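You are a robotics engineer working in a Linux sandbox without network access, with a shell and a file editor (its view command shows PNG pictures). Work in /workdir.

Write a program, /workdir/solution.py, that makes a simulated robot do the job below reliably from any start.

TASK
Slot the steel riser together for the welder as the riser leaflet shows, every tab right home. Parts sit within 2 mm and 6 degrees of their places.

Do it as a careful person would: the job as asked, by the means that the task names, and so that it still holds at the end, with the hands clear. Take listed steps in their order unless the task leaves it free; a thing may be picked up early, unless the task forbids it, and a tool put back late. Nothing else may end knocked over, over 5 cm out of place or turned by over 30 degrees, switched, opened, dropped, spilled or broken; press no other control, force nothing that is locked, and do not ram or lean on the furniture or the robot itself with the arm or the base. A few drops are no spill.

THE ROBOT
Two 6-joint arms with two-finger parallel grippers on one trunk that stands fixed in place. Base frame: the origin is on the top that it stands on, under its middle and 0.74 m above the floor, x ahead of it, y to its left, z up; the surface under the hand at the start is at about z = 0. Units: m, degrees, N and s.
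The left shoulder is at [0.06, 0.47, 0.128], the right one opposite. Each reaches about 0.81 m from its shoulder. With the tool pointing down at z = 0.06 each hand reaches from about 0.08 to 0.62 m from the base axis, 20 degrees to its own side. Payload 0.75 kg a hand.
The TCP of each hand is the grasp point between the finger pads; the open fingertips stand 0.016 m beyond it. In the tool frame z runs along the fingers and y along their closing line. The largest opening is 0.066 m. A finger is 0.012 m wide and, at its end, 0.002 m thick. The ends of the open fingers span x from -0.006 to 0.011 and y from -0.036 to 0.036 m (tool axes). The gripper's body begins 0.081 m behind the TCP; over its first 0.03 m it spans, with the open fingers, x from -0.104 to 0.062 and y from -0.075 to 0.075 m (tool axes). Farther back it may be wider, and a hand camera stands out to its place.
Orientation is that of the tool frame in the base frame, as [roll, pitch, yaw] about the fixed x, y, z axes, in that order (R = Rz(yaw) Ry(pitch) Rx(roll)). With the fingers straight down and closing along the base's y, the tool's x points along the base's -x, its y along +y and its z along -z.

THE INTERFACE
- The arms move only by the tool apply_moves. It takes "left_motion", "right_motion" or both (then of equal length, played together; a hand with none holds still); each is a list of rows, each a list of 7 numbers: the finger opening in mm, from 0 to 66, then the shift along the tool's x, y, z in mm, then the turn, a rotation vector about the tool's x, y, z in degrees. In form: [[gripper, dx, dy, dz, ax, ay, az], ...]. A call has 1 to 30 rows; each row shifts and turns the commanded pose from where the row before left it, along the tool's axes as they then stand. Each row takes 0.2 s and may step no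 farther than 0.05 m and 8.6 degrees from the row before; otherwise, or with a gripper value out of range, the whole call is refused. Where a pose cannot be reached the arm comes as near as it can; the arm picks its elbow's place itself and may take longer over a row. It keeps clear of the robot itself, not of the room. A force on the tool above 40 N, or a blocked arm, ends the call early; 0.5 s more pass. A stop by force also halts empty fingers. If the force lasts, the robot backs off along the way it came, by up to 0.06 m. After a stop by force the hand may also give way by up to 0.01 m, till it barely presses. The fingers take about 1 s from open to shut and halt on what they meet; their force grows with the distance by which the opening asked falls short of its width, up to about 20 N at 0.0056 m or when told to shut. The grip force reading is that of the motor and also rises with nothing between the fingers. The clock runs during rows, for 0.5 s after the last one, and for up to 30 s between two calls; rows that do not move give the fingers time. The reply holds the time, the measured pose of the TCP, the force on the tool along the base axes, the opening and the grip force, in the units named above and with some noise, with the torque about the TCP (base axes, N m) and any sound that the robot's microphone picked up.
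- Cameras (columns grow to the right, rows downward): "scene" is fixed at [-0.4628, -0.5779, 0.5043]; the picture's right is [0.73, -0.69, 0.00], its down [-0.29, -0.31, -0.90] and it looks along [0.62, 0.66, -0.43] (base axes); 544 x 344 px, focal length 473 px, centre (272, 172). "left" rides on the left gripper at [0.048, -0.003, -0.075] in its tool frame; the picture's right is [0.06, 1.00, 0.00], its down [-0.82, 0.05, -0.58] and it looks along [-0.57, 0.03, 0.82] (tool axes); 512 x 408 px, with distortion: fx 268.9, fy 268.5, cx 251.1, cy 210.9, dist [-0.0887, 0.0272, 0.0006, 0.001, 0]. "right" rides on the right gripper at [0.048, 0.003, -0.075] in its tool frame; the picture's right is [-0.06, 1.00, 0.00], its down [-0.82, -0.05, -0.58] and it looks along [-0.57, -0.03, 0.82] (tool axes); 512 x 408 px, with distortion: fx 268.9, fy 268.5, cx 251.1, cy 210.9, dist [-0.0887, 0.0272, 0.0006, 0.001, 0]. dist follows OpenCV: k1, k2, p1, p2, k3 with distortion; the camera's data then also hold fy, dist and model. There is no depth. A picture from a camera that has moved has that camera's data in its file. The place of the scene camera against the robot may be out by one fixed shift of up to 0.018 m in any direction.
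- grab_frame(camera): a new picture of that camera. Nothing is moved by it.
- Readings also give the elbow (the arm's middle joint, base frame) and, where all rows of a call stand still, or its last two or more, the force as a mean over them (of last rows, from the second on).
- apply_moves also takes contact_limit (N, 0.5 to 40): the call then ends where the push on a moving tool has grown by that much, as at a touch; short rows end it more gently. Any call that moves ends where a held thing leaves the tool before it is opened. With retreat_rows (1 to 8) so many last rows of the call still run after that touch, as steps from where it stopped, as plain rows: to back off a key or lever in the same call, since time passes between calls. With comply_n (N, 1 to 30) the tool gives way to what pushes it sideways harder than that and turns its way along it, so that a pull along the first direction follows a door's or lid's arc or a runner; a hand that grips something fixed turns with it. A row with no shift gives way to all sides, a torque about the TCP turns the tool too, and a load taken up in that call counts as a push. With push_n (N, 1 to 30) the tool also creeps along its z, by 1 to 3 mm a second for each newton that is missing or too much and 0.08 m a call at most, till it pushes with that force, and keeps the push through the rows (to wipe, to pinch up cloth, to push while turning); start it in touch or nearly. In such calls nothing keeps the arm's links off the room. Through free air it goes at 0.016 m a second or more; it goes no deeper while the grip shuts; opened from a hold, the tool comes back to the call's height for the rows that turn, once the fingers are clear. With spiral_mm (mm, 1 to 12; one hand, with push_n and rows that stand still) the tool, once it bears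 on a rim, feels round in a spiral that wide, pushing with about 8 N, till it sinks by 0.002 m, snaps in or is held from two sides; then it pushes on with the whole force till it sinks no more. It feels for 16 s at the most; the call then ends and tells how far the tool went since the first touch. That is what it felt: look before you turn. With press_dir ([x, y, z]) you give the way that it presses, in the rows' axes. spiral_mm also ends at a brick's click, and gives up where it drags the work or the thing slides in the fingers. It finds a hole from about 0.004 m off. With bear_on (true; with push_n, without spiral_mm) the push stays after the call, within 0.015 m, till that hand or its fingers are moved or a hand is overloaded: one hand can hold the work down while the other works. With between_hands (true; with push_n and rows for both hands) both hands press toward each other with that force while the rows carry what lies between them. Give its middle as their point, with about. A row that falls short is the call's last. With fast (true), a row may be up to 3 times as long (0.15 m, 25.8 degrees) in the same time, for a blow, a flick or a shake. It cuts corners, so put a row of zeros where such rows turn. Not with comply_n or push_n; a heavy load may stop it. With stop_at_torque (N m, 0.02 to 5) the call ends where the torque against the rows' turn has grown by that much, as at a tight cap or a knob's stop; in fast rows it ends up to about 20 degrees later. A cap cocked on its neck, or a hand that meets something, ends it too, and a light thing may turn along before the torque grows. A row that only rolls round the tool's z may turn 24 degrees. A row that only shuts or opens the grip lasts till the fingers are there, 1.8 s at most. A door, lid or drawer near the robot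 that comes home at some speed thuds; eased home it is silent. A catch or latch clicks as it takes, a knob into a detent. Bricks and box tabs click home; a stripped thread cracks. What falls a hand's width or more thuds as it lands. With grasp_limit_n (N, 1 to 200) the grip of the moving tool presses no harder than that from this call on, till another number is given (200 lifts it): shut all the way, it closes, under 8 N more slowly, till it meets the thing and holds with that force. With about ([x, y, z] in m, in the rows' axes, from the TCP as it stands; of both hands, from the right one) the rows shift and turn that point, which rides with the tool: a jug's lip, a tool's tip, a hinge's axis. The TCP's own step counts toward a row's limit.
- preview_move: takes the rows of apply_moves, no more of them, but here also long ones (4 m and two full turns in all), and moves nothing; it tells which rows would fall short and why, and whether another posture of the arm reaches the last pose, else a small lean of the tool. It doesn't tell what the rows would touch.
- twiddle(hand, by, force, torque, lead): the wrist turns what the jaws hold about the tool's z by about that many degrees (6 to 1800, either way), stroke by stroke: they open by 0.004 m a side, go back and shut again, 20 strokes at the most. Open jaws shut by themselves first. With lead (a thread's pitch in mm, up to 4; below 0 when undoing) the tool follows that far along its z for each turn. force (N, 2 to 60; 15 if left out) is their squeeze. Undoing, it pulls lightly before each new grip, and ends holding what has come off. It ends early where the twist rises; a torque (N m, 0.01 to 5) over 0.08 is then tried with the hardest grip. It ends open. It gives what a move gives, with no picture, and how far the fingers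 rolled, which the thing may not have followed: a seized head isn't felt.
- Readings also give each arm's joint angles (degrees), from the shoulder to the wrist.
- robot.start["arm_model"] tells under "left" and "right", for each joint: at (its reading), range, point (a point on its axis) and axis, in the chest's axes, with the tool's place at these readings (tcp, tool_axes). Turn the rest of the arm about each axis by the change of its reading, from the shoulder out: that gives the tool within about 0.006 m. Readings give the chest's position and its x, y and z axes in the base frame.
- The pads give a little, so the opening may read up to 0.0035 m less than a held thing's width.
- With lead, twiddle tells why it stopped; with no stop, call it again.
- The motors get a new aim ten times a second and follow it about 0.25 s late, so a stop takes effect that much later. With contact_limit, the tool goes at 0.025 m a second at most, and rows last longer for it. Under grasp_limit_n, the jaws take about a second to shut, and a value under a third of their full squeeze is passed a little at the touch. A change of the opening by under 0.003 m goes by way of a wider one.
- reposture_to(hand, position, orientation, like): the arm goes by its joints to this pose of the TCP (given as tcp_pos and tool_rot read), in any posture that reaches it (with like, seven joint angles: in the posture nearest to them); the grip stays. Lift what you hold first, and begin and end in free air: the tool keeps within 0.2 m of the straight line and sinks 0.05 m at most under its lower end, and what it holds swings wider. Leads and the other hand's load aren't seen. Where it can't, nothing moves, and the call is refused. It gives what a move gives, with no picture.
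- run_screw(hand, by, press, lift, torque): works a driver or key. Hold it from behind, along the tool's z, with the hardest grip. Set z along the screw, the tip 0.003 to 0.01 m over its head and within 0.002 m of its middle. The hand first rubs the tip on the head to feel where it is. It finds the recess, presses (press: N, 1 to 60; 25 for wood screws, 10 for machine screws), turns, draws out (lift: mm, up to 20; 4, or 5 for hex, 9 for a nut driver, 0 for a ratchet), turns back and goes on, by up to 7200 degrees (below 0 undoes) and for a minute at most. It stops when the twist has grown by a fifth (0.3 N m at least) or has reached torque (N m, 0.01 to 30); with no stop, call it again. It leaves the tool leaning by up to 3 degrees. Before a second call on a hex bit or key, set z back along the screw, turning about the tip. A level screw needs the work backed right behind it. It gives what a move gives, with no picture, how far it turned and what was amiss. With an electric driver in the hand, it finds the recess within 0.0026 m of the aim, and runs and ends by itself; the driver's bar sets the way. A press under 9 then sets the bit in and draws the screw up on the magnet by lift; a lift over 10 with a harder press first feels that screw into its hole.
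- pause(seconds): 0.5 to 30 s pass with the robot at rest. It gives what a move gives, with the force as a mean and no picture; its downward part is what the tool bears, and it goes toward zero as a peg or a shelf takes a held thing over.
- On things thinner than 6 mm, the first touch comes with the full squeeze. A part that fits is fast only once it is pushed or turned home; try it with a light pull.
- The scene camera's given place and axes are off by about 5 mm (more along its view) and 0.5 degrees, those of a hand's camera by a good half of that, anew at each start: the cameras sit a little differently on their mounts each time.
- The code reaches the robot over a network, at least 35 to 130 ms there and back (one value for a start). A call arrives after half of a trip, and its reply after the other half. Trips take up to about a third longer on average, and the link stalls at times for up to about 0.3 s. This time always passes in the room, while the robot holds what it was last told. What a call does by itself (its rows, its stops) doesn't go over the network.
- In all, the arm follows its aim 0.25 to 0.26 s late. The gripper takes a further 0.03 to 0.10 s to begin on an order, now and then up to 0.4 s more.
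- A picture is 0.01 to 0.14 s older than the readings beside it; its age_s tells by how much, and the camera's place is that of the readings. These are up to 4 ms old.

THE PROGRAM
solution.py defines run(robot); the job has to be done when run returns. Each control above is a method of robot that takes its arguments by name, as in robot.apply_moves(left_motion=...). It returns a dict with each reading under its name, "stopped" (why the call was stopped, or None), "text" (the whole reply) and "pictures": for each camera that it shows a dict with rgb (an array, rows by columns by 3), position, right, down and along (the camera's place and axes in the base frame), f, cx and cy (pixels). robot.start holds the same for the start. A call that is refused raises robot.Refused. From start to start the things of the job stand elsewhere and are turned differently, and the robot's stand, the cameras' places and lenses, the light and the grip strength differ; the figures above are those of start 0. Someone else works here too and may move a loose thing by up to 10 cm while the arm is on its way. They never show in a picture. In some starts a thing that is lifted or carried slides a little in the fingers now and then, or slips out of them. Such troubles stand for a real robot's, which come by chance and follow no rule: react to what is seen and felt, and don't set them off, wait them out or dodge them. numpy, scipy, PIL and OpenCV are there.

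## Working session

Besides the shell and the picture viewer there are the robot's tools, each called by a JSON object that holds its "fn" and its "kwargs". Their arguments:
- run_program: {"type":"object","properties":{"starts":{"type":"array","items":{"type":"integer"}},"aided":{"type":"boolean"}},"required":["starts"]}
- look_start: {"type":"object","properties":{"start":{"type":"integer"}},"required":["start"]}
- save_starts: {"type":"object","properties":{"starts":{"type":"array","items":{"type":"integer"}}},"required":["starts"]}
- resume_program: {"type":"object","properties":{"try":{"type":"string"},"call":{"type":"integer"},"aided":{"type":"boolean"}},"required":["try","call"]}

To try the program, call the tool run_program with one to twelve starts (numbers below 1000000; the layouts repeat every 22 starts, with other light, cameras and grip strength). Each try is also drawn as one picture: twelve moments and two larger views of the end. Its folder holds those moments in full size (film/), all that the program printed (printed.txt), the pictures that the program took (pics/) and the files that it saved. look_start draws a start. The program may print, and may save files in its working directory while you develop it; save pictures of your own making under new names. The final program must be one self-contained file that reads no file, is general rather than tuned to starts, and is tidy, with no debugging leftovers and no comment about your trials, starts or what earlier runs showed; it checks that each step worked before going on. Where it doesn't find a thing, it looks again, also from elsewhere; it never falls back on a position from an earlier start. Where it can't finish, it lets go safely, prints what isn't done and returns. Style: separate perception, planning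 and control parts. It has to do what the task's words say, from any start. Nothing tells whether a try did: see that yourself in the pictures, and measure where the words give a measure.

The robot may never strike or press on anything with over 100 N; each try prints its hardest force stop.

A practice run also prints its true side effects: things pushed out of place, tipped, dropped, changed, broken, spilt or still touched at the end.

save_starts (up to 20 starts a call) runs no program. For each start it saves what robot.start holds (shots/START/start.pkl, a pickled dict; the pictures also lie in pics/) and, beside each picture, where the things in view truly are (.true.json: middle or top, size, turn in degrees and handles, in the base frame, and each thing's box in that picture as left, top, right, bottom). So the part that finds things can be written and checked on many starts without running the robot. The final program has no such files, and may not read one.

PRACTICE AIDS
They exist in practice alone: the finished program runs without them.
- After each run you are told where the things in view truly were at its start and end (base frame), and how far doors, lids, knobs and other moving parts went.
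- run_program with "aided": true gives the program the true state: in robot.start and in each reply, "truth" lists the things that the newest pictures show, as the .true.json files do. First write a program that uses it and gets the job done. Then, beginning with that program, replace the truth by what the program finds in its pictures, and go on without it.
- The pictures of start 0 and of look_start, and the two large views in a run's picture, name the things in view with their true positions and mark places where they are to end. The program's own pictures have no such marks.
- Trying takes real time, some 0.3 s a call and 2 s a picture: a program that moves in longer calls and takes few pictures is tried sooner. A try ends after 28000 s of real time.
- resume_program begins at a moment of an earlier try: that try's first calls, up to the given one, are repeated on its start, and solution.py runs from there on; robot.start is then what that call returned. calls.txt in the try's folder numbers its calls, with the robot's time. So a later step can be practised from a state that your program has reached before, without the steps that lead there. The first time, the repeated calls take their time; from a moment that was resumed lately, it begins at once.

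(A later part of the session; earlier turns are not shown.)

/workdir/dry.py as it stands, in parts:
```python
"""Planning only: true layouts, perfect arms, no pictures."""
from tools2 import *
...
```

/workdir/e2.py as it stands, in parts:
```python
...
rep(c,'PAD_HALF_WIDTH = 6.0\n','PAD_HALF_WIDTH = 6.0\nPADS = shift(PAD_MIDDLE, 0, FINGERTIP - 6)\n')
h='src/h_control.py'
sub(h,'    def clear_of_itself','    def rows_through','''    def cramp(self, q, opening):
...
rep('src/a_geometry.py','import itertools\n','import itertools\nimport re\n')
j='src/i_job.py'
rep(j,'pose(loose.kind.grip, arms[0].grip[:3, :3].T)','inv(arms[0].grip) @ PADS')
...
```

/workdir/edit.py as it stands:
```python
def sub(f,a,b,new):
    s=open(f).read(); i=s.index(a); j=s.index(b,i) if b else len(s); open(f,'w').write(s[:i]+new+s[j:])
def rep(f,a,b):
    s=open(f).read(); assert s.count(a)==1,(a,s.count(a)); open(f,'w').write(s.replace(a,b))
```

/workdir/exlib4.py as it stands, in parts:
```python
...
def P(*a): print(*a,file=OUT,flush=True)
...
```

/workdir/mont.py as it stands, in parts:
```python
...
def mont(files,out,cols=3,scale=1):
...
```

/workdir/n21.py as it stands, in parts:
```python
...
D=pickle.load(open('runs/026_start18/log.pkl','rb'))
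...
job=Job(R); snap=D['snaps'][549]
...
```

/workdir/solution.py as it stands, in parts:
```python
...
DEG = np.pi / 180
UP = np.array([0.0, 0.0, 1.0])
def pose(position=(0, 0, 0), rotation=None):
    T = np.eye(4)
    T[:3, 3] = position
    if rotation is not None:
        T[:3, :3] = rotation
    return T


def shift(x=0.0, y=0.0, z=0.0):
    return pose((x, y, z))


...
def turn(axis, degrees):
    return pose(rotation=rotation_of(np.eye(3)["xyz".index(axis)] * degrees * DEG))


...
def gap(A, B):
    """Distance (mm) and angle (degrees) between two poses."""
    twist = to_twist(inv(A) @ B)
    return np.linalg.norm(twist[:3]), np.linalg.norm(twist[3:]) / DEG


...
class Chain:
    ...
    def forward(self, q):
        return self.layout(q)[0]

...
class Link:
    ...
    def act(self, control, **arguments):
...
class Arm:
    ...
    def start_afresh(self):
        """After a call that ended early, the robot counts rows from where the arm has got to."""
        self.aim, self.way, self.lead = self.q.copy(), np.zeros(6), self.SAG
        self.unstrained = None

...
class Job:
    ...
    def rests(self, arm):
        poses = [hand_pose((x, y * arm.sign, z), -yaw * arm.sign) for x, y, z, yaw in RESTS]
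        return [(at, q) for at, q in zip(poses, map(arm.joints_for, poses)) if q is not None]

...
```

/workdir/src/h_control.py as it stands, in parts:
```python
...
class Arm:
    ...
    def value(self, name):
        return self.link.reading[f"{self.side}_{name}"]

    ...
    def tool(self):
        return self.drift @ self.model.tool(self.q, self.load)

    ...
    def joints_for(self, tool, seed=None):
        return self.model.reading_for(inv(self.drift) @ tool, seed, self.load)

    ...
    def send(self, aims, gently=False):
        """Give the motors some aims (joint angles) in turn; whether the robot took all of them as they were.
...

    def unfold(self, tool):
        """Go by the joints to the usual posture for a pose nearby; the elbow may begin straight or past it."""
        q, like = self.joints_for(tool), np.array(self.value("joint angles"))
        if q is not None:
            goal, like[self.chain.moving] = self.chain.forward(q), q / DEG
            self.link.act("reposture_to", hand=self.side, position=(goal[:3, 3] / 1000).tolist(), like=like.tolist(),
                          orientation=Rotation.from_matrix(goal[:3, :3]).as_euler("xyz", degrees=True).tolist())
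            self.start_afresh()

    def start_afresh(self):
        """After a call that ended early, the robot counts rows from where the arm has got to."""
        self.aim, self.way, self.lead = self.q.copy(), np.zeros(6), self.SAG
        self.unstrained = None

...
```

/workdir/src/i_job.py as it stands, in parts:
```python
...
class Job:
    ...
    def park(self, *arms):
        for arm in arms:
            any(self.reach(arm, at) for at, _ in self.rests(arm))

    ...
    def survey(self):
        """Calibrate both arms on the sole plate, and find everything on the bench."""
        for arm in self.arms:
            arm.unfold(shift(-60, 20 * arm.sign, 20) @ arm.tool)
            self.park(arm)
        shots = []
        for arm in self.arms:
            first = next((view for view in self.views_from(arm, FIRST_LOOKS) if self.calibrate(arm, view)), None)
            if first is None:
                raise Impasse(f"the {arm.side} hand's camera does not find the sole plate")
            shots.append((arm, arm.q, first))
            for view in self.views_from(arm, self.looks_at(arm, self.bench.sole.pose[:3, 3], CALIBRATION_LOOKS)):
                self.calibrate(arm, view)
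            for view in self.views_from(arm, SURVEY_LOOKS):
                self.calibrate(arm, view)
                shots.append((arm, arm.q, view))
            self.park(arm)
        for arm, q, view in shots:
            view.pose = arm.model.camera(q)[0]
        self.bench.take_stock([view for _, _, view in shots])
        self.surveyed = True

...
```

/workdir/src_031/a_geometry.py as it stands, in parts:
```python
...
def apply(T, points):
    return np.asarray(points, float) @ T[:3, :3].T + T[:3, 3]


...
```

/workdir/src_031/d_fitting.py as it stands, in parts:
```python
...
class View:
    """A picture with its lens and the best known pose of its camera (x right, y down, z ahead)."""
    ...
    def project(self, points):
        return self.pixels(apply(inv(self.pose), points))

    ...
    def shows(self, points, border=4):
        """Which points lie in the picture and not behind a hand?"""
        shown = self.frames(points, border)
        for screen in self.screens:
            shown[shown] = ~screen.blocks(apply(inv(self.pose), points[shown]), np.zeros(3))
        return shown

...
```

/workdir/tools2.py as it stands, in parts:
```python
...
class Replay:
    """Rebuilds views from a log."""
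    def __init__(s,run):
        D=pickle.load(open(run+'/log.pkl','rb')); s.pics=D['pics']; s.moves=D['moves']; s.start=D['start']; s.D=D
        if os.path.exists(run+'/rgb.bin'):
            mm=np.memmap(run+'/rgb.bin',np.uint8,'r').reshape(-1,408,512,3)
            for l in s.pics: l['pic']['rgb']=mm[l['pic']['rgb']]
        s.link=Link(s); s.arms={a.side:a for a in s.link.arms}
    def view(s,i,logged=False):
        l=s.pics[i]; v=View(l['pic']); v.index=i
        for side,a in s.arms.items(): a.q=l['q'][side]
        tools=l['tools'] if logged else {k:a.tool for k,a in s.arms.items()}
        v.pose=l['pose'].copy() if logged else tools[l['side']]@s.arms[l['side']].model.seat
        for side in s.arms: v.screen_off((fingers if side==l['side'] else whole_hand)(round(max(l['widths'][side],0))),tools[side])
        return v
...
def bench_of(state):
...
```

{"fn": "run_program", "kwargs": {"starts": [100,12,122]}}

```text
start 100: the program ran to its end; ended at 3 s after 3 calls; force stops 0; side effects: none; picture: runs/039_start100/film.png
truly, at the start (base frame, m): cheek plate middle [0.12, 0.287, 0.045], turned 9.0 degrees; cross web middle [0.134, 0.196, 0.04], turned 9.0 degrees; tabbed gusset middle [0.132, -0.163, 0.034], turned 0.0 degrees; short bush middle [0.326, -0.37, 0.011], turned 38.0 degrees; cheek plate middle [0.127, 0.242, 0.045], turned 9.0 degrees; cross web middle [0.141, 0.151, 0.04], turned 9.0 degrees; tabbed gusset middle [0.132, -0.209, 0.034], turned 0.0 degrees; short bush middle [-0.026, -0.168, 0.011], turned -12.0 degrees; slotted top plate middle [0.196, -0.209, 0.021], turned -90.0 degrees; tall boss middle [0.209, -0.091, 0.014], turned -51.0 degrees; brass pilot middle [0.201, -0.326, 0.02], turned -39.0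 degrees; riser leaflet middle [0.405, -0.005, 0.133], turned -108.0 degrees; blue heel post middle [0.328, -0.488, 0.027], turned -90.0 degrees; red guide post middle [0.436, -0.488, 0.043], turned -90.0 degrees; black rest button middle [0.274, -0.488, 0.023], turned -90.0 degrees; black rest button middle [0.328, -0.542, 0.023], turned -90.0 degrees
truly, at the end (base frame, m): cheek plate middle [0.12, 0.287, 0.045], turned 9.0 degrees; cross web middle [0.134, 0.196, 0.04], turned 9.0 degrees; tabbed gusset middle [0.132, -0.163, 0.034], turned 0.0 degrees; short bush middle [0.326, -0.37, 0.011], turned 38.0 degrees; cheek plate middle [0.127, 0.242, 0.045], turned 9.0 degrees; cross web middle [0.141, 0.151, 0.04], turned 9.0 degrees; tabbed gusset middle [0.132, -0.209, 0.034], turned 0.0 degrees; short bush middle [-0.026, -0.168, 0.011], turned -12.0 degrees; slotted top plate middle [0.196, -0.209, 0.021], turned -90.0 degrees; tall boss middle [0.209, -0.091, 0.014], turned -51.0 degrees; brass pilot middle [0.201, -0.326, 0.02], turned -39.0 degrees; riser leaflet middle [0.405, -0.005, 0.133], turned -108.0 degrees; blue heel post middle [0.328, -0.488, 0.027], turned -90.0 degrees; red guide post middle [0.436, -0.488, 0.043], turned -90.0 degrees; black rest button middle [0.274, -0.488, 0.023], turned -90.0 degrees; slotted sole plate middle [0.13, 0.0, 0.006], turned -90.0 degrees
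q [ 61.  54.   2.   0. 127.  61.]
q [ 61.  54.   2.   0. 127.  61.]
q [ 61.  54.   2.   0. 127.  61.]

start 12: the program ran to its end; ended at 3 s after 3 calls; force stops 0; side effects: none; picture: runs/039_start12/film.png
truly, at the start (base frame, m): cheek plate middle [0.12, 0.287, 0.045], turned 9.0 degrees; cross web middle [0.134, 0.196, 0.04], turned 9.0 degrees; tabbed gusset middle [0.132, -0.163, 0.034], turned 0.0 degrees; short bush middle [0.326, -0.37, 0.011], turned 38.0 degrees; cheek plate middle [0.127, 0.242, 0.045], turned 9.0 degrees; cross web middle [0.141, 0.151, 0.04], turned 9.0 degrees; tabbed gusset middle [0.132, -0.209, 0.034], turned 0.0 degrees; short bush middle [-0.026, -0.168, 0.011], turned -12.0 degrees; slotted top plate middle [0.196, -0.209, 0.021], turned -90.0 degrees; tall boss middle [0.209, -0.091, 0.014], turned -51.0 degrees; brass pilot middle [0.201, -0.326, 0.02], turned -39.0 degrees; riser leaflet middle [0.405, -0.005, 0.133], turned -108.0 degrees; slotted sole plate middle [0.13, 0.0, 0.006], turned -90.0 degrees; blue heel post middle [0.328, -0.488, 0.027], turned -90.0 degrees; black rest button middle [0.274, -0.488, 0.023], turned -90.0 degrees; plate rack middle [0.131, 0.219, 0.008], turned -81.0 degrees
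truly, at the end (base frame, m): cheek plate middle [0.12, 0.287, 0.045], turned 9.0 degrees; cross web middle [0.134, 0.196, 0.04], turned 9.0 degrees; tabbed gusset middle [0.132, -0.163, 0.034], turned 0.0 degrees; short bush middle [0.326, -0.37, 0.011], turned 38.0 degrees; cheek plate middle [0.127, 0.242, 0.045], turned 9.0 degrees; cross web middle [0.141, 0.151, 0.04], turned 9.0 degrees; tabbed gusset middle [0.132, -0.209, 0.034], turned 0.0 degrees; short bush middle [-0.026, -0.168, 0.011], turned -12.0 degrees; slotted top plate middle [0.196, -0.209, 0.021], turned -90.0 degrees; tall boss middle [0.209, -0.091, 0.014], turned -51.0 degrees; brass pilot middle [0.201, -0.326, 0.02], turned -39.0 degrees; riser leaflet middle [0.405, -0.005, 0.133], turned -108.0 degrees; slotted sole plate middle [0.13, 0.0, 0.006], turned -90.0 degrees; plate rack middle [0.131, 0.219, 0.008], turned -81.0 degrees; blue heel post middle [0.328, -0.488, 0.027], turned -90.0 degrees; black rest button middle [0.274, -0.488, 0.023], turned -90.0 degrees
q [ 70.  32.  46.   0. 105.  69.]
q [ 70.  32.  46.   0. 105.  69.]
q [ 70.  32.  46.   0. 105.  69.]

start 122: the program ran to its end; ended at 3 s after 3 calls; force stops 0; side effects: none; picture: runs/039_start122/film.png
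truly, at the start (base frame, m): cheek plate middle [0.12, 0.287, 0.045], turned 9.0 degrees; cross web middle [0.134, 0.196, 0.04], turned 9.0 degrees; tabbed gusset middle [0.132, -0.163, 0.034], turned 0.0 degrees; short bush middle [0.326, -0.37, 0.011], turned 38.0 degrees; cheek plate middle [0.127, 0.242, 0.045], turned 9.0 degrees; cross web middle [0.141, 0.151, 0.04], turned 9.0 degrees; tabbed gusset middle [0.132, -0.209, 0.034], turned 0.0 degrees; short bush middle [-0.026, -0.168, 0.011], turned -12.0 degrees; slotted top plate middle [0.196, -0.209, 0.021], turned -90.0 degrees; tall boss middle [0.209, -0.091, 0.014], turned -51.0 degrees; brass pilot middle [0.201, -0.326, 0.02], turned -39.0 degrees; riser leaflet middle [0.405, -0.005, 0.133], turned -108.0 degrees; slotted sole plate middle [0.13, 0.0, 0.006], turned -90.0 degrees; blue heel post middle [0.328, -0.488, 0.027], turned -90.0 degrees; black rest button middle [0.274, -0.488, 0.023], turned -90.0 degrees; red guide post middle [0.436, -0.488, 0.043], turned -90.0 degrees
truly, at the end (base frame, m): cheek plate middle [0.12, 0.287, 0.045], turned 9.0 degrees; cross web middle [0.134, 0.196, 0.04], turned 9.0 degrees; tabbed gusset middle [0.132, -0.163, 0.034], turned 0.0 degrees; short bush middle [0.326, -0.37, 0.011], turned 38.0 degrees; cheek plate middle [0.127, 0.242, 0.045], turned 9.0 degrees; cross web middle [0.141, 0.151, 0.04], turned 9.0 degrees; tabbed gusset middle [0.132, -0.209, 0.034], turned 0.0 degrees; short bush middle [-0.026, -0.168, 0.011], turned -12.0 degrees; slotted top plate middle [0.196, -0.209, 0.021], turned -90.0 degrees; tall boss middle [0.209, -0.091, 0.014], turned -51.0 degrees; brass pilot middle [0.201, -0.326, 0.02], turned -39.0 degrees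; riser leaflet middle [0.405, -0.005, 0.133], turned -108.0 degrees; slotted sole plate middle [0.13, 0.0, 0.006], turned -90.0 degrees; plate rack middle [0.131, 0.219, 0.008], turned -81.0 degrees; blue heel post middle [0.328, -0.488, 0.027], turned -90.0 degrees; black rest button middle [0.274, -0.488, 0.023], turned -90.0 degrees
q [ 69.  26.  56.   0. 101.  69.]
q [ 69.  26.  56.   0. 101.  69.]
q [ 69.  26.  56.   0. 101.  69.]
```

```bash
cd /workdir && python - <<'E'
from edit import *
rep('src/i_job.py','''            arm.unfold(shift(-60, 20 * arm.sign, 20) @ arm.tool)
''','''            arm.unfold()
''')
sub('src/h_control.py','    def unfold(self','        if q is not None:','''    def unfold(self):
        """Draw the hand back toward the shoulder by the joints; the elbow may begin straight or past it."""
        way = (self.chain.points[0] - self.tool[:3, 3]) * (1, 1, 0)
        q, like = self.joints_for(pose(0.3 * way + 20 * UP) @ self.tool), np.array(self.value("joint angles"))
''')
E
cat > t5.py <<'E'
def trial(job):
    for arm in job.arms:
        q=arm.q; arm.unfold(); print('q',(q/DEG).round(),(arm.q/DEG).round(),arm.tool[:3,3].round()); job.park(arm); print((arm.q/DEG).round())
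E
cat src/*.py exlib4.py t5.py > solution.py
```

```text
(no output)
```

{"fn": "run_program", "kwargs": {"starts": [100,144], "aided": true}}

```text
start 100: the program ran to its end; ended at 6 s after 2 calls; force stops 0; side effects: none; picture: runs/040_start100/film.png
truly, at the start (base frame, m): cheek plate middle [0.12, 0.287, 0.045], turned 9.0 degrees; cross web middle [0.134, 0.196, 0.04], turned 9.0 degrees; tabbed gusset middle [0.132, -0.163, 0.034], turned 0.0 degrees; short bush middle [0.326, -0.37, 0.011], turned 38.0 degrees; cheek plate middle [0.127, 0.242, 0.045], turned 9.0 degrees; cross web middle [0.141, 0.151, 0.04], turned 9.0 degrees; tabbed gusset middle [0.132, -0.209, 0.034], turned 0.0 degrees; short bush middle [-0.026, -0.168, 0.011], turned -12.0 degrees; slotted top plate middle [0.196, -0.209, 0.021], turned -90.0 degrees; tall boss middle [0.209, -0.091, 0.014], turned -51.0 degrees; brass pilot middle [0.201, -0.326, 0.02], turned -39.0 degrees; riser leaflet middle [0.405, -0.005, 0.133], turned -108.0 degrees; blue heel post middle [0.328, -0.488, 0.027], turned -90.0 degrees; red guide post middle [0.436, -0.488, 0.043], turned -90.0 degrees; black rest button middle [0.274, -0.488, 0.023], turned -90.0 degrees; black rest button middle [0.328, -0.542, 0.023], turned -90.0 degrees
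truly, at the end (base frame, m): cheek plate middle [0.12, 0.287, 0.045], turned 9.0 degrees; cross web middle [0.134, 0.196, 0.04], turned 9.0 degrees; tabbed gusset middle [0.132, -0.163, 0.034], turned 0.0 degrees; short bush middle [0.326, -0.37, 0.011], turned 38.0 degrees; cheek plate middle [0.127, 0.242, 0.045], turned 9.0 degrees; cross web middle [0.141, 0.151, 0.04], turned 9.0 degrees; tabbed gusset middle [0.132, -0.209, 0.034], turned 0.0 degrees; short bush middle [-0.026, -0.168, 0.011], turned -12.0 degrees; slotted top plate middle [0.196, -0.209, 0.021], turned -90.0 degrees; tall boss middle [0.209, -0.091, 0.014], turned -51.0 degrees; brass pilot middle [0.201, -0.326, 0.02], turned -39.0 degrees; blue heel post middle [0.328, -0.488, 0.027], turned -90.0 degrees; red guide post middle [0.436, -0.488, 0.043], turned -90.0 degrees; black rest button middle [0.274, -0.488, 0.023], turned -90.0 degrees; black rest button middle [0.328, -0.542, 0.023], turned -90.0 degrees; blue heel post middle [0.382, -0.542, 0.027], turned -90.0 degrees
q [ 57.  51.  11.   0. 118.  57.] [ 57.  53.   2.  -0. 127.  57.] [341.  38. 232.]
CRASH         ~~~^^^^^^^^^^^^^^
  File "solution.py", line 1832, in send
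    raise Trouble(f"the {self.side} arm was stopped: {reply['stopped'] or 'out of reach'}")
<run_path>.Trouble: the left arm was stopped: stopped in row 12 (left hand): the arm was blocked; the commanded pose is now the measured one

start 144: the program ran to its end; ended at 9 s after 4 calls; force stops 0; side effects: none; picture: runs/040_start144/film.png
truly, at the start (base frame, m): cheek plate middle [0.12, 0.287, 0.045], turned 9.0 degrees; cross web middle [0.134, 0.196, 0.04], turned 9.0 degrees; tabbed gusset middle [0.132, -0.163, 0.034], turned 0.0 degrees; short bush middle [0.326, -0.37, 0.011], turned 38.0 degrees; cheek plate middle [0.127, 0.242, 0.045], turned 9.0 degrees; cross web middle [0.141, 0.151, 0.04], turned 9.0 degrees; tabbed gusset middle [0.132, -0.209, 0.034], turned 0.0 degrees; short bush middle [-0.026, -0.168, 0.011], turned -12.0 degrees; slotted top plate middle [0.196, -0.209, 0.021], turned -90.0 degrees; tall boss middle [0.209, -0.091, 0.014], turned -51.0 degrees; brass pilot middle [0.201, -0.326, 0.02], turned -39.0 degrees; riser leaflet middle [0.405, -0.005, 0.133], turned -108.0 degrees; blue heel post middle [0.328, -0.488, 0.027], turned -90.0 degrees; black rest button middle [0.274, -0.488, 0.023], turned -90.0 degrees; slotted sole plate middle [0.13, 0.0, 0.006], turned -90.0 degrees; black rest button middle [0.328, -0.542, 0.023], turned -90.0 degrees
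truly, at the end (base frame, m): cheek plate middle [0.12, 0.287, 0.045], turned 9.0 degrees; cross web middle [0.134, 0.196, 0.04], turned 9.0 degrees; tabbed gusset middle [0.132, -0.163, 0.034], turned 0.0 degrees; short bush middle [0.326, -0.37, 0.011], turned 38.0 degrees; cheek plate middle [0.127, 0.242, 0.045], turned 9.0 degrees; cross web middle [0.141, 0.151, 0.04], turned 9.0 degrees; tabbed gusset middle [0.132, -0.209, 0.034], turned 0.0 degrees; short bush middle [-0.026, -0.168, 0.011], turned -12.0 degrees; slotted top plate middle [0.196, -0.209, 0.021], turned -90.0 degrees; tall boss middle [0.209, -0.091, 0.014], turned -51.0 degrees; brass pilot middle [0.201, -0.326, 0.02], turned -39.0 degrees; plate rack middle [0.131, 0.219, 0.008], turned -81.0 degrees; bush rack middle [0.13, -0.225, 0.009], turned -90.0 degrees; slotted sole plate middle [0.13, 0.0, 0.006], turned -90.0 degrees; riser leaflet middle [0.405, -0.005, 0.133], turned -108.0 degrees
q [ 56.  41.  30.   0. 109.  56.] [56.  3. 87.  0. 92. 56.] [264. 163. 220.]
[ 62. -25. 113.  -0.  90. -28.]
q [30. -8. 91.  0. 97. 30.] [ 30. -24. 103.   0. 102.  30.] [ 253. -358.  284.]
[ 62. -24. 113.   0.  91. -28.]
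```

```bash
cd /workdir && cat > t5.py <<'E'
def rp(job,arm,tool,use=True):
    q,like=arm.joints_for(tool),np.array(arm.value("joint angles"))
    goal, like[arm.chain.moving] = arm.chain.forward(q), q / DEG
    k=dict(like=like.tolist()) if use else {}
    try:
        r=job.link.act("reposture_to", hand=arm.side, position=(goal[:3, 3] / 1000).tolist(), orientation=Rotation.from_matrix(goal[:3, :3]).as_euler("xyz", degrees=True).tolist(),**k)
        P(r['text'])
    except Trouble as t: P(t)
    arm.start_afresh(); P('GOAL',q/DEG,'GOT',arm.q/DEG); print((q/DEG).round(),(arm.q/DEG).round())
    return arm.q[2]>25*DEG
def trial(job):
    arm=job.arms[0]; t=arm.tool; way=(arm.chain.points[0]-t[:3,3])*(1,1,0); g=pose(0.3*way+20*UP)@t
    for tool,use in ((g,True),(g,False),(g@turn('z',60),True),(job.rests(arm)[0][0],True),(shift(0,0,-10)@t@turn('y',15),True)):
        if rp(job,arm,tool,use): break
E
cat src/*.py exlib4.py t5.py > solution.py
```

```text
(no output)
```

{"fn": "run_program", "kwargs": {"starts": [100], "aided": true}}

```text
start 100: the program ran to its end; ended at 6 s after 4 calls; force stops 0; side effects: none; picture: runs/041_start100/film.png
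truly, at the start (base frame, m): cheek plate middle [0.12, 0.287, 0.045], turned 9.0 degrees; cross web middle [0.134, 0.196, 0.04], turned 9.0 degrees; tabbed gusset middle [0.132, -0.163, 0.034], turned 0.0 degrees; short bush middle [0.326, -0.37, 0.011], turned 38.0 degrees; cheek plate middle [0.127, 0.242, 0.045], turned 9.0 degrees; cross web middle [0.141, 0.151, 0.04], turned 9.0 degrees; tabbed gusset middle [0.132, -0.209, 0.034], turned 0.0 degrees; short bush middle [-0.026, -0.168, 0.011], turned -12.0 degrees; slotted top plate middle [0.196, -0.209, 0.021], turned -90.0 degrees; tall boss middle [0.209, -0.091, 0.014], turned -51.0 degrees; brass pilot middle [0.201, -0.326, 0.02], turned -39.0 degrees; riser leaflet middle [0.405, -0.005, 0.133], turned -108.0 degrees; blue heel post middle [0.328, -0.488, 0.027], turned -90.0 degrees; red guide post middle [0.436, -0.488, 0.043], turned -90.0 degrees; black rest button middle [0.274, -0.488, 0.023], turned -90.0 degrees; black rest button middle [0.328, -0.542, 0.023], turned -90.0 degrees
truly, at the end (base frame, m): cheek plate middle [0.12, 0.287, 0.045], turned 9.0 degrees; cross web middle [0.134, 0.196, 0.04], turned 9.0 degrees; tabbed gusset middle [0.132, -0.163, 0.034], turned 0.0 degrees; short bush middle [0.326, -0.37, 0.011], turned 38.0 degrees; cheek plate middle [0.127, 0.242, 0.045], turned 9.0 degrees; cross web middle [0.141, 0.151, 0.04], turned 9.0 degrees; tabbed gusset middle [0.132, -0.209, 0.034], turned 0.0 degrees; short bush middle [-0.026, -0.168, 0.011], turned -12.0 degrees; slotted top plate middle [0.196, -0.209, 0.021], turned -90.0 degrees; tall boss middle [0.209, -0.091, 0.014], turned -51.0 degrees; brass pilot middle [0.201, -0.326, 0.02], turned -39.0 degrees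; riser leaflet middle [0.405, -0.005, 0.133], turned -108.0 degrees; blue heel post middle [0.328, -0.488, 0.027], turned -90.0 degrees; red guide post middle [0.436, -0.488, 0.043], turned -90.0 degrees; black rest button middle [0.274, -0.488, 0.023], turned -90.0 degrees; black rest button middle [0.328, -0.542, 0.023], turned -90.0 degrees
[57.  3. 86.  0. 92. 57.] [ 57.  53.   2.  -0. 127.  57.]
[57.  3. 86.  0. 92. 57.] [ 57.  53.   2.   0. 127.  57.]
[57.  3. 86. -0. 92. -3.] [ 57.  53.   2.  -0. 127.  -2.]
[ 62. -23. 113.  -0.  90. -28.] [ 61.  48.   2.   0. 127. -25.]
CRASH rn self.layout(q)[0]
           ~~~~~~~~~~~^^^
  File "solution.py", line 807, in layout
    for point, axis, angle in zip(self.points, self.axes, q - self.at):
                                                          ~~^~~~~~~~~
TypeError: unsupported operand type(s) for -: 'NoneType' and 'float'
```

```bash
cd /workdir && grep -v '^right\|^chest\|truth' runs/041_start100/ex.txt | cut -c1-260 | head -70
```

```text
time: 2.2
left_tcp_pos: [0.3413, 0.0374, 0.2309]
left_tool_rot: [178.4, -1.0, 179.7]
left_ft_force: [3.1, -4.3, -0.9]
left_moment: [-0.23, -0.15, 0.0]
left_width: 0.066
left_gripper_force: 0.1
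left_joint angles: [57.0, 53.3, 0.0, 1.9, 0.0, 126.7, 56.6]
left_elbow: [0.2111, 0.2381, 0.2591]
GOAL [56.9  3.1 85.7  0.  91.7 56.6] GOT [ 57.   53.3   1.9  -0.  126.7  56.6]
time: 3.0
left_tcp_pos: [0.3413, 0.0375, 0.2311]
left_tool_rot: [178.5, -1.0, 179.7]
left_ft_force: [1.6, -3.9, -1.3]
left_moment: [-0.19, -0.12, 0.04]
left_width: 0.066
left_gripper_force: 0.0
left_joint angles: [57.0, 53.3, 0.0, 1.9, 0.0, 126.7, 56.6]
left_elbow: [0.2111, 0.2391, 0.2601]
GOAL [56.9  3.1 85.7  0.  91.7 56.6] GOT [ 57.   53.3   1.9   0.  126.7  56.6]
time: 4.6
left_tcp_pos: [0.3409, 0.0388, 0.2379]
left_tool_rot: [179.9, -1.0, 120.7]
left_ft_force: [0.8, -0.4, -6.7]
left_moment: [-0.22, -0.07, -0.03]
left_width: 0.066
left_gripper_force: 0.1
left_joint angles: [57.0, 52.6, 0.0, 1.8, -0.2, 126.7, -2.5]
left_elbow: [0.21, 0.24, 0.263]
GOAL [57.   3.1 85.7 -0.  91.7 -3.4] GOT [ 57.   52.6   1.8  -0.2 126.7  -2.5]
time: 5.8
left_tcp_pos: [0.3043, 0.0301, 0.2817]
left_tool_rot: [178.5, 3.5, 93.8]
left_ft_force: [2.2, -1.8, -5.8]
left_moment: [-0.18, -0.17, 0.07]
left_width: 0.066
left_gripper_force: 0.1
left_joint angles: [60.9, 47.6, 0.0, 1.9, 0.1, 126.7, -25.2]
left_elbow: [0.1873, 0.241, 0.2861]
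GOAL [ 62.4 -23.1 112.6  -0.   90.5 -27.7] GOT [ 60.9  47.6   1.9   0.1 126.7 -25.2]
Traceback (most recent call last):
  File "solution.py", line 2456, in run
    try: trial(job)
         ~~~~~^^^^^
  File "solution.py", line 2475, in trial
    if rp(job,arm,tool,use): break
       ~~^^^^^^^^^^^^^^^^^^
  File "solution.py", line 2464, in rp
    goal, like[arm.chain.moving] = arm.chain.forward(q), q / DEG
                                   ~~~~~~~~~~~~~~~~~^^^
  File "solution.py", line 815, in forward
    return self.layout(q)[0]
           ~~~~~~~~~~~^^^
  File "solution.py", line 807, in layout
    for point, axis, angle in zip(self.points, self.axes, q - self.at):
                                                          ~~^~~~~~~~~
TypeError: unsupported operand type(s) for -: 'NoneType' and 'float'

END [6s #4] real 3
```

```bash
cd /workdir && python - <<'E'
from edit import *
sub('src/h_control.py','    def unfold(self','    def start_afresh','''    def unfold(self):
        """Bend an elbow that is nearly straight. With the wrist held at its stop, it can only give the right way."""
        if self.q[2] < 25 * DEG:
            q = np.where(np.arange(6) == 4, self.chain.limits[:, 1], self.q)
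            self.send([q + np.array([0, -1, 2, 0, 0, 0]) * bend * DEG for bend in range(0, 21, 2)])
            self.start_afresh()

''')
E
cat > t5.py <<'E'
def trial(job):
    for arm in job.arms:
        q=arm.q; arm.unfold(); print('q',(q/DEG).round(),(arm.q/DEG).round(),arm.tool[:3,3].round(),gap(arm.chain.forward(arm.q),arm.chain.forward(MOVES[-1]['aims'][-1]))); job.park(arm); print((arm.q/DEG).round())
E
cat src/*.py exlib4.py t5.py > solution.py
```

```text
(no output)
```

{"fn": "run_program", "kwargs": {"starts": [100,12], "aided": true}}

```text
start 100: the program ran to its end; ended at 9 s after 3 calls; force stops 0; side effects: none; picture: runs/042_start100/film.png
truly, at the start (base frame, m): cheek plate middle [0.12, 0.287, 0.045], turned 9.0 degrees; cross web middle [0.134, 0.196, 0.04], turned 9.0 degrees; tabbed gusset middle [0.132, -0.163, 0.034], turned 0.0 degrees; short bush middle [0.326, -0.37, 0.011], turned 38.0 degrees; cheek plate middle [0.127, 0.242, 0.045], turned 9.0 degrees; cross web middle [0.141, 0.151, 0.04], turned 9.0 degrees; tabbed gusset middle [0.132, -0.209, 0.034], turned 0.0 degrees; short bush middle [-0.026, -0.168, 0.011], turned -12.0 degrees; slotted top plate middle [0.196, -0.209, 0.021], turned -90.0 degrees; tall boss middle [0.209, -0.091, 0.014], turned -51.0 degrees; brass pilot middle [0.201, -0.326, 0.02], turned -39.0 degrees; riser leaflet middle [0.405, -0.005, 0.133], turned -108.0 degrees; blue heel post middle [0.328, -0.488, 0.027], turned -90.0 degrees; red guide post middle [0.436, -0.488, 0.043], turned -90.0 degrees; black rest button middle [0.274, -0.488, 0.023], turned -90.0 degrees; black rest button middle [0.328, -0.542, 0.023], turned -90.0 degrees
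truly, at the end (base frame, m): cheek plate middle [0.12, 0.287, 0.045], turned 9.0 degrees; cross web middle [0.134, 0.196, 0.04], turned 9.0 degrees; tabbed gusset middle [0.132, -0.163, 0.034], turned 0.0 degrees; short bush middle [0.326, -0.37, 0.011], turned 38.0 degrees; cheek plate middle [0.127, 0.242, 0.045], turned 9.0 degrees; cross web middle [0.141, 0.151, 0.04], turned 9.0 degrees; tabbed gusset middle [0.132, -0.209, 0.034], turned 0.0 degrees; short bush middle [-0.026, -0.168, 0.011], turned -12.0 degrees; slotted top plate middle [0.196, -0.209, 0.021], turned -90.0 degrees; tall boss middle [0.209, -0.091, 0.014], turned -51.0 degrees; brass pilot middle [0.201, -0.326, 0.02], turned -39.0 degrees; bush rack middle [0.13, -0.225, 0.009], turned -90.0 degrees; plate rack middle [0.131, 0.219, 0.008], turned -81.0 degrees; slotted sole plate middle [0.13, 0.0, 0.006], turned -90.0 degrees; riser leaflet middle [0.405, -0.005, 0.133], turned -108.0 degrees; post rack middle [0.355, -0.542, 0.01], turned -90.0 degrees
q [ 57.  51.  11.   0. 118.  57.] [ 57.  32.  52.   0. 125.  57.] [284. 125. 213.] (np.float64(6.34251500880478), np.float64(0.3847512915752885))
[ 63. -25. 112.  -1.  91. -27.]
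q [24. -9. 94.  0. 95. 24.] [24. -9. 94.  0. 95. 24.] [ 343. -341.  255.] (np.float64(192.85796204107277), np.float64(90.2674692744976))
[ 62. -24. 113.  -0.  90. -28.]

start 12: the program ran to its end; ended at 10 s after 3 calls; force stops 0; side effects: none; picture: runs/042_start12/film.png
truly, at the start (base frame, m): cheek plate middle [0.12, 0.287, 0.045], turned 9.0 degrees; cross web middle [0.134, 0.196, 0.04], turned 9.0 degrees; tabbed gusset middle [0.132, -0.163, 0.034], turned 0.0 degrees; short bush middle [0.326, -0.37, 0.011], turned 38.0 degrees; cheek plate middle [0.127, 0.242, 0.045], turned 9.0 degrees; cross web middle [0.141, 0.151, 0.04], turned 9.0 degrees; tabbed gusset middle [0.132, -0.209, 0.034], turned 0.0 degrees; short bush middle [-0.026, -0.168, 0.011], turned -12.0 degrees; slotted top plate middle [0.196, -0.209, 0.021], turned -90.0 degrees; tall boss middle [0.209, -0.091, 0.014], turned -51.0 degrees; brass pilot middle [0.201, -0.326, 0.02], turned -39.0 degrees; riser leaflet middle [0.405, -0.005, 0.133], turned -108.0 degrees; slotted sole plate middle [0.13, 0.0, 0.006], turned -90.0 degrees; blue heel post middle [0.328, -0.488, 0.027], turned -90.0 degrees; black rest button middle [0.274, -0.488, 0.023], turned -90.0 degrees; plate rack middle [0.131, 0.219, 0.008], turned -81.0 degrees
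truly, at the end (base frame, m): cheek plate middle [0.12, 0.287, 0.045], turned 9.0 degrees; cross web middle [0.134, 0.196, 0.04], turned 9.0 degrees; tabbed gusset middle [0.132, -0.163, 0.034], turned 0.0 degrees; short bush middle [0.326, -0.37, 0.011], turned 38.0 degrees; cheek plate middle [0.127, 0.242, 0.045], turned 9.0 degrees; cross web middle [0.141, 0.151, 0.04], turned 9.0 degrees; tabbed gusset middle [0.132, -0.209, 0.034], turned 0.0 degrees; short bush middle [-0.026, -0.168, 0.011], turned -12.0 degrees; slotted top plate middle [0.196, -0.209, 0.021], turned -90.0 degrees; tall boss middle [0.209, -0.091, 0.014], turned -51.0 degrees; brass pilot middle [0.201, -0.326, 0.02], turned -39.0 degrees; bush rack middle [0.13, -0.225, 0.009], turned -90.0 degrees; plate rack middle [0.131, 0.219, 0.008], turned -81.0 degrees; slotted sole plate middle [0.13, 0.0, 0.006], turned -90.0 degrees; riser leaflet middle [0.405, -0.005, 0.133], turned -108.0 degrees
q [ 65.  49.  16.   0. 116.  64.] [ 65.  30.  56.   0. 126.  64.] [229. 112. 212.] (np.float64(6.671727499275826), np.float64(0.3887971368524477))
[ 62. -25. 112.  -0.  91. -28.]
q [ 36. -12.  91.   0. 102.  36.] [ 36. -12.  91.   0. 102.  36.] [ 292. -299.  293.] (np.float64(140.70019286165123), np.float64(89.89325582567525))
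[ 62. -23. 113.  -0.  90. -28.]
```

```bash
cd /workdir && rm -rf src_042 && cp -r src src_042 && cat > q4.py <<'E'
from p3 import *
import re
best={}
runs=sorted(glob.glob('runs/0[23]*_start*'))[::-1]
ims={}
for run in runs:
    k=int(run.split('start')[1])%22
    if k in ims or not os.path.exists(run+'/rgb.bin') or not os.path.exists(run+'/log.pkl'): continue
    try:
        R=Replay(run); st=R.D['stocks'][0]
        if st['centre'] is not None or len(st['views'])<8: continue
        b=bench_of(st['after'])
    except Exception as e: continue
    if b.leaflet is None: continue
    u,w=np.meshgrid(np.linspace(-210,210,420),np.linspace(296,0,296))
    pts=apply(b.leaflet.pose@turn('x',63),np.stack([u.ravel(),w.ravel(),0*u.ravel()],1))
    acc=np.zeros((296*420,3)); q=np.zeros(296*420)
    views=[View(R.start['pictures']['scene'])]
    for i in range(0,len(R.pics),1):
        if i>60 and i%3: continue
        v=R.view(i,True); views.append(v)
    sub=pts.reshape(296,420,3)[::20,::20].reshape(-1,3)
    views=sorted(views[1:],key=lambda v:-v.shows(sub).sum())[:3]+views[:1]
    for n,v in enumerate(views):
        ok=v.shows(pts)&(q==0); px=v.project(pts).reshape(296,420,2).astype(np.float32)
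        c=cv2.remap(np.ascontiguousarray(v.rgb),px,None,cv2.INTER_CUBIC).reshape(-1,3)
        acc[ok]=c[ok]; q[ok]=1
    im=acc.reshape(296,420,3)[...,::-1]; im=np.clip(im*220/np.percentile(im,80),0,255).astype(np.uint8).copy(); cv2.putText(im,str(k),(5,20),0,0.7,(0,0,255),2)
    ims[k]=im
print(sorted(ims))
ks=sorted(ims)
mont([ims[k] for k in ks[:12]],'v/a.png',4,1); mont([ims[k] for k in ks[12:]],'v/b.png',4,1)
E
python q4.py
```

```text
[0, 1, 2, 3, 4, 5, 6, 7, 8, 9, 10, 11, 12, 13, 14, 15, 16, 17, 18, 19, 20, 21]
```

View /workdir/v/a.png

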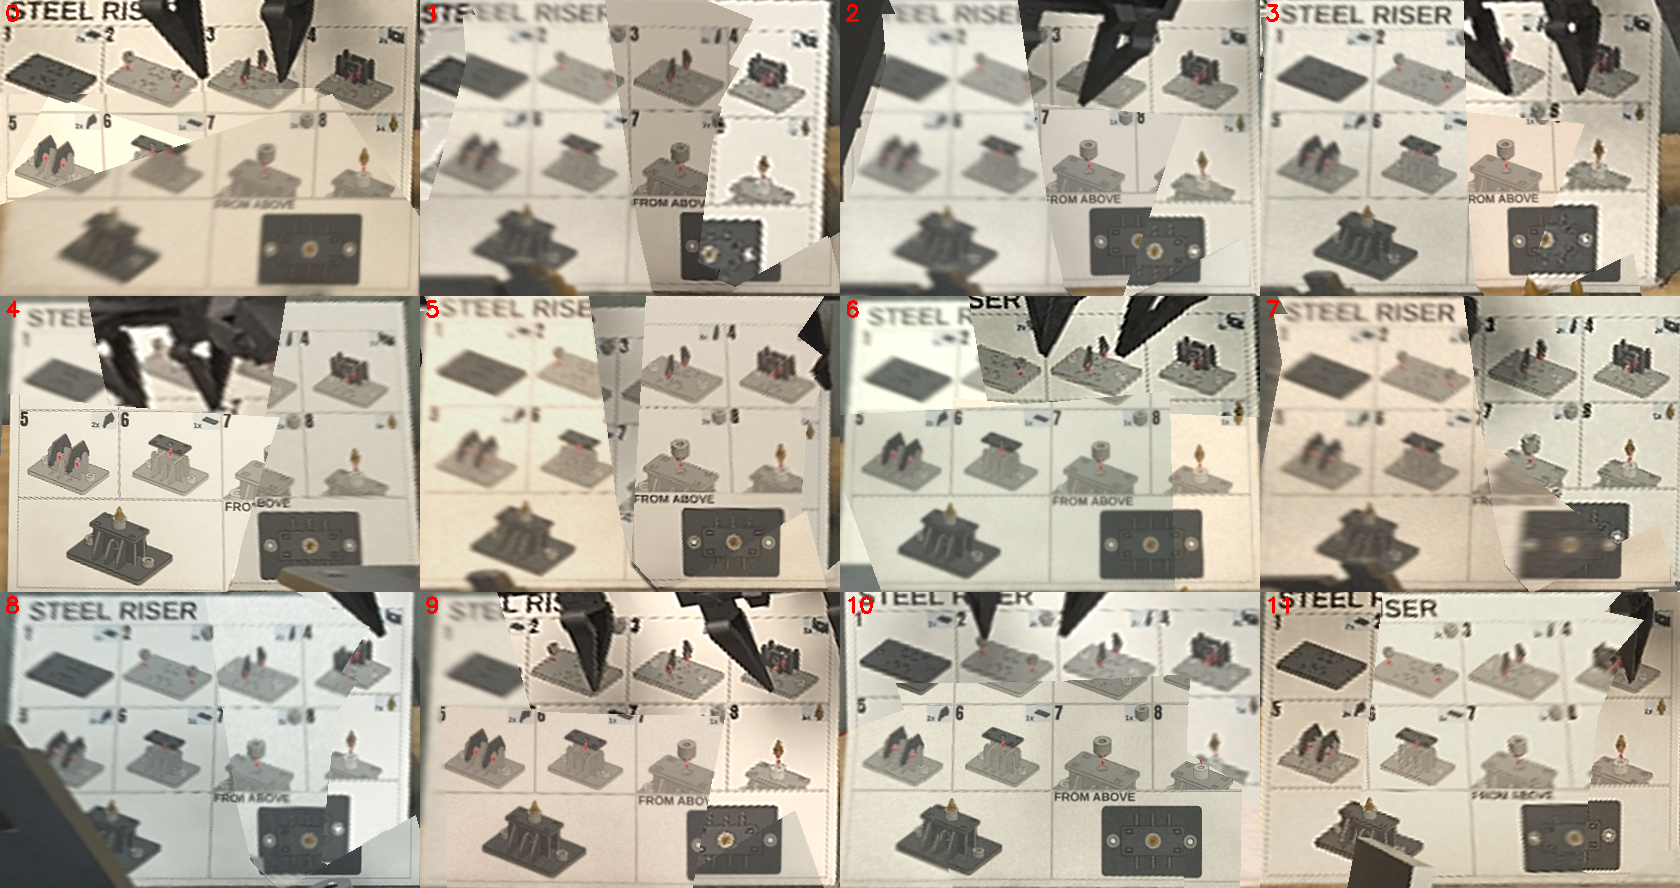

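View /workdir/v/b.png

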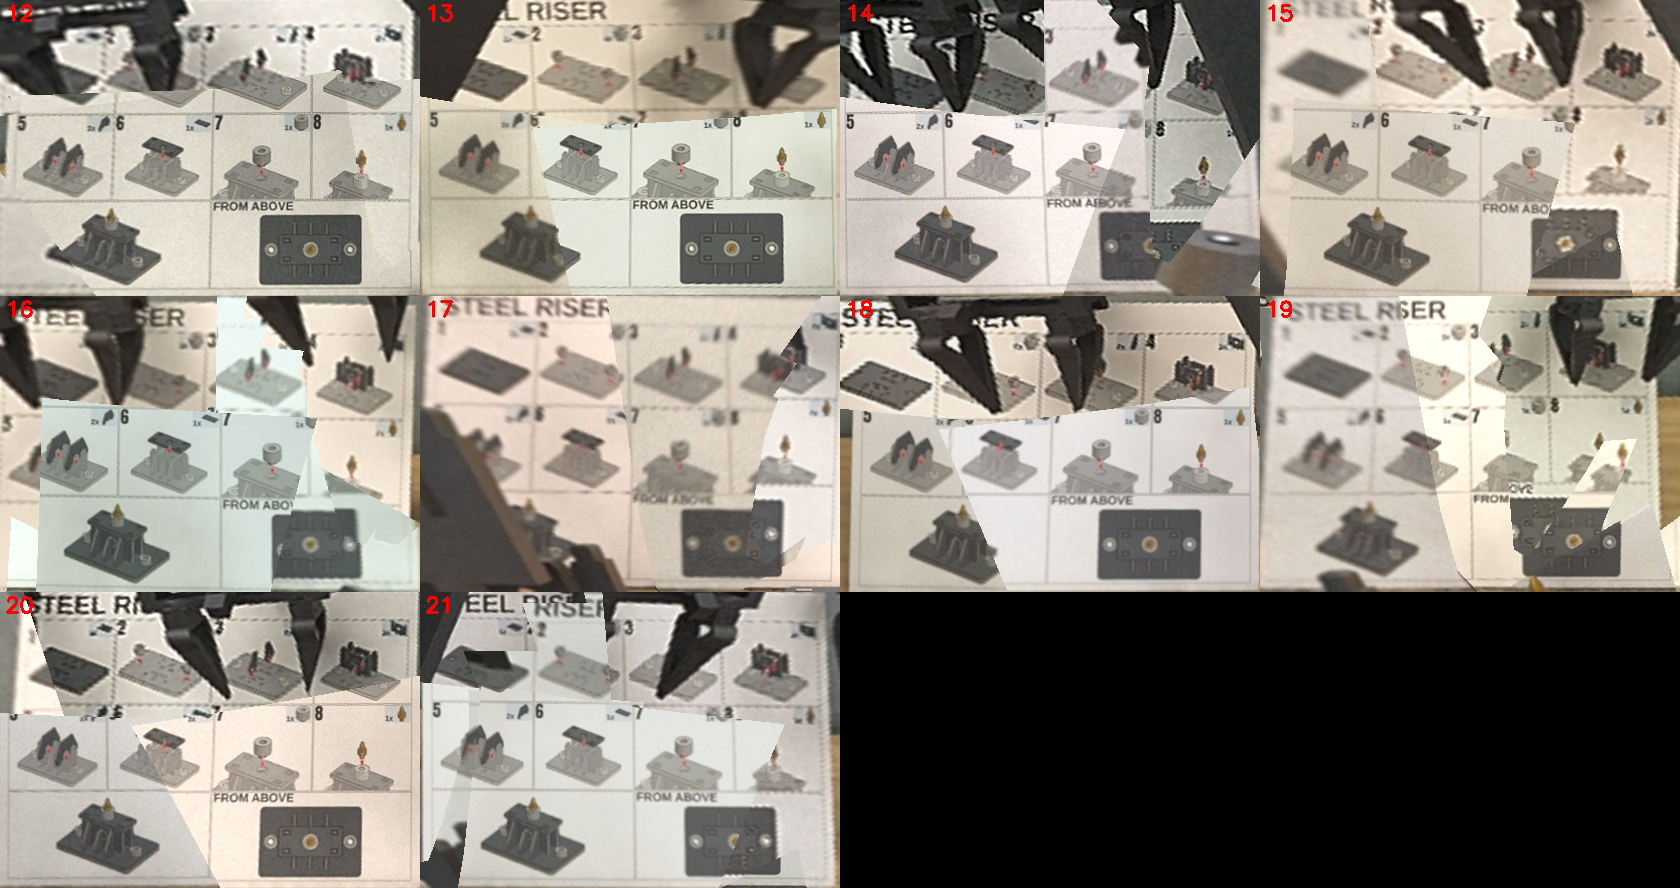

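```bash
cd /workdir && cat src/*.py exlib4.py > solution.py
```

```text
(no output)
```

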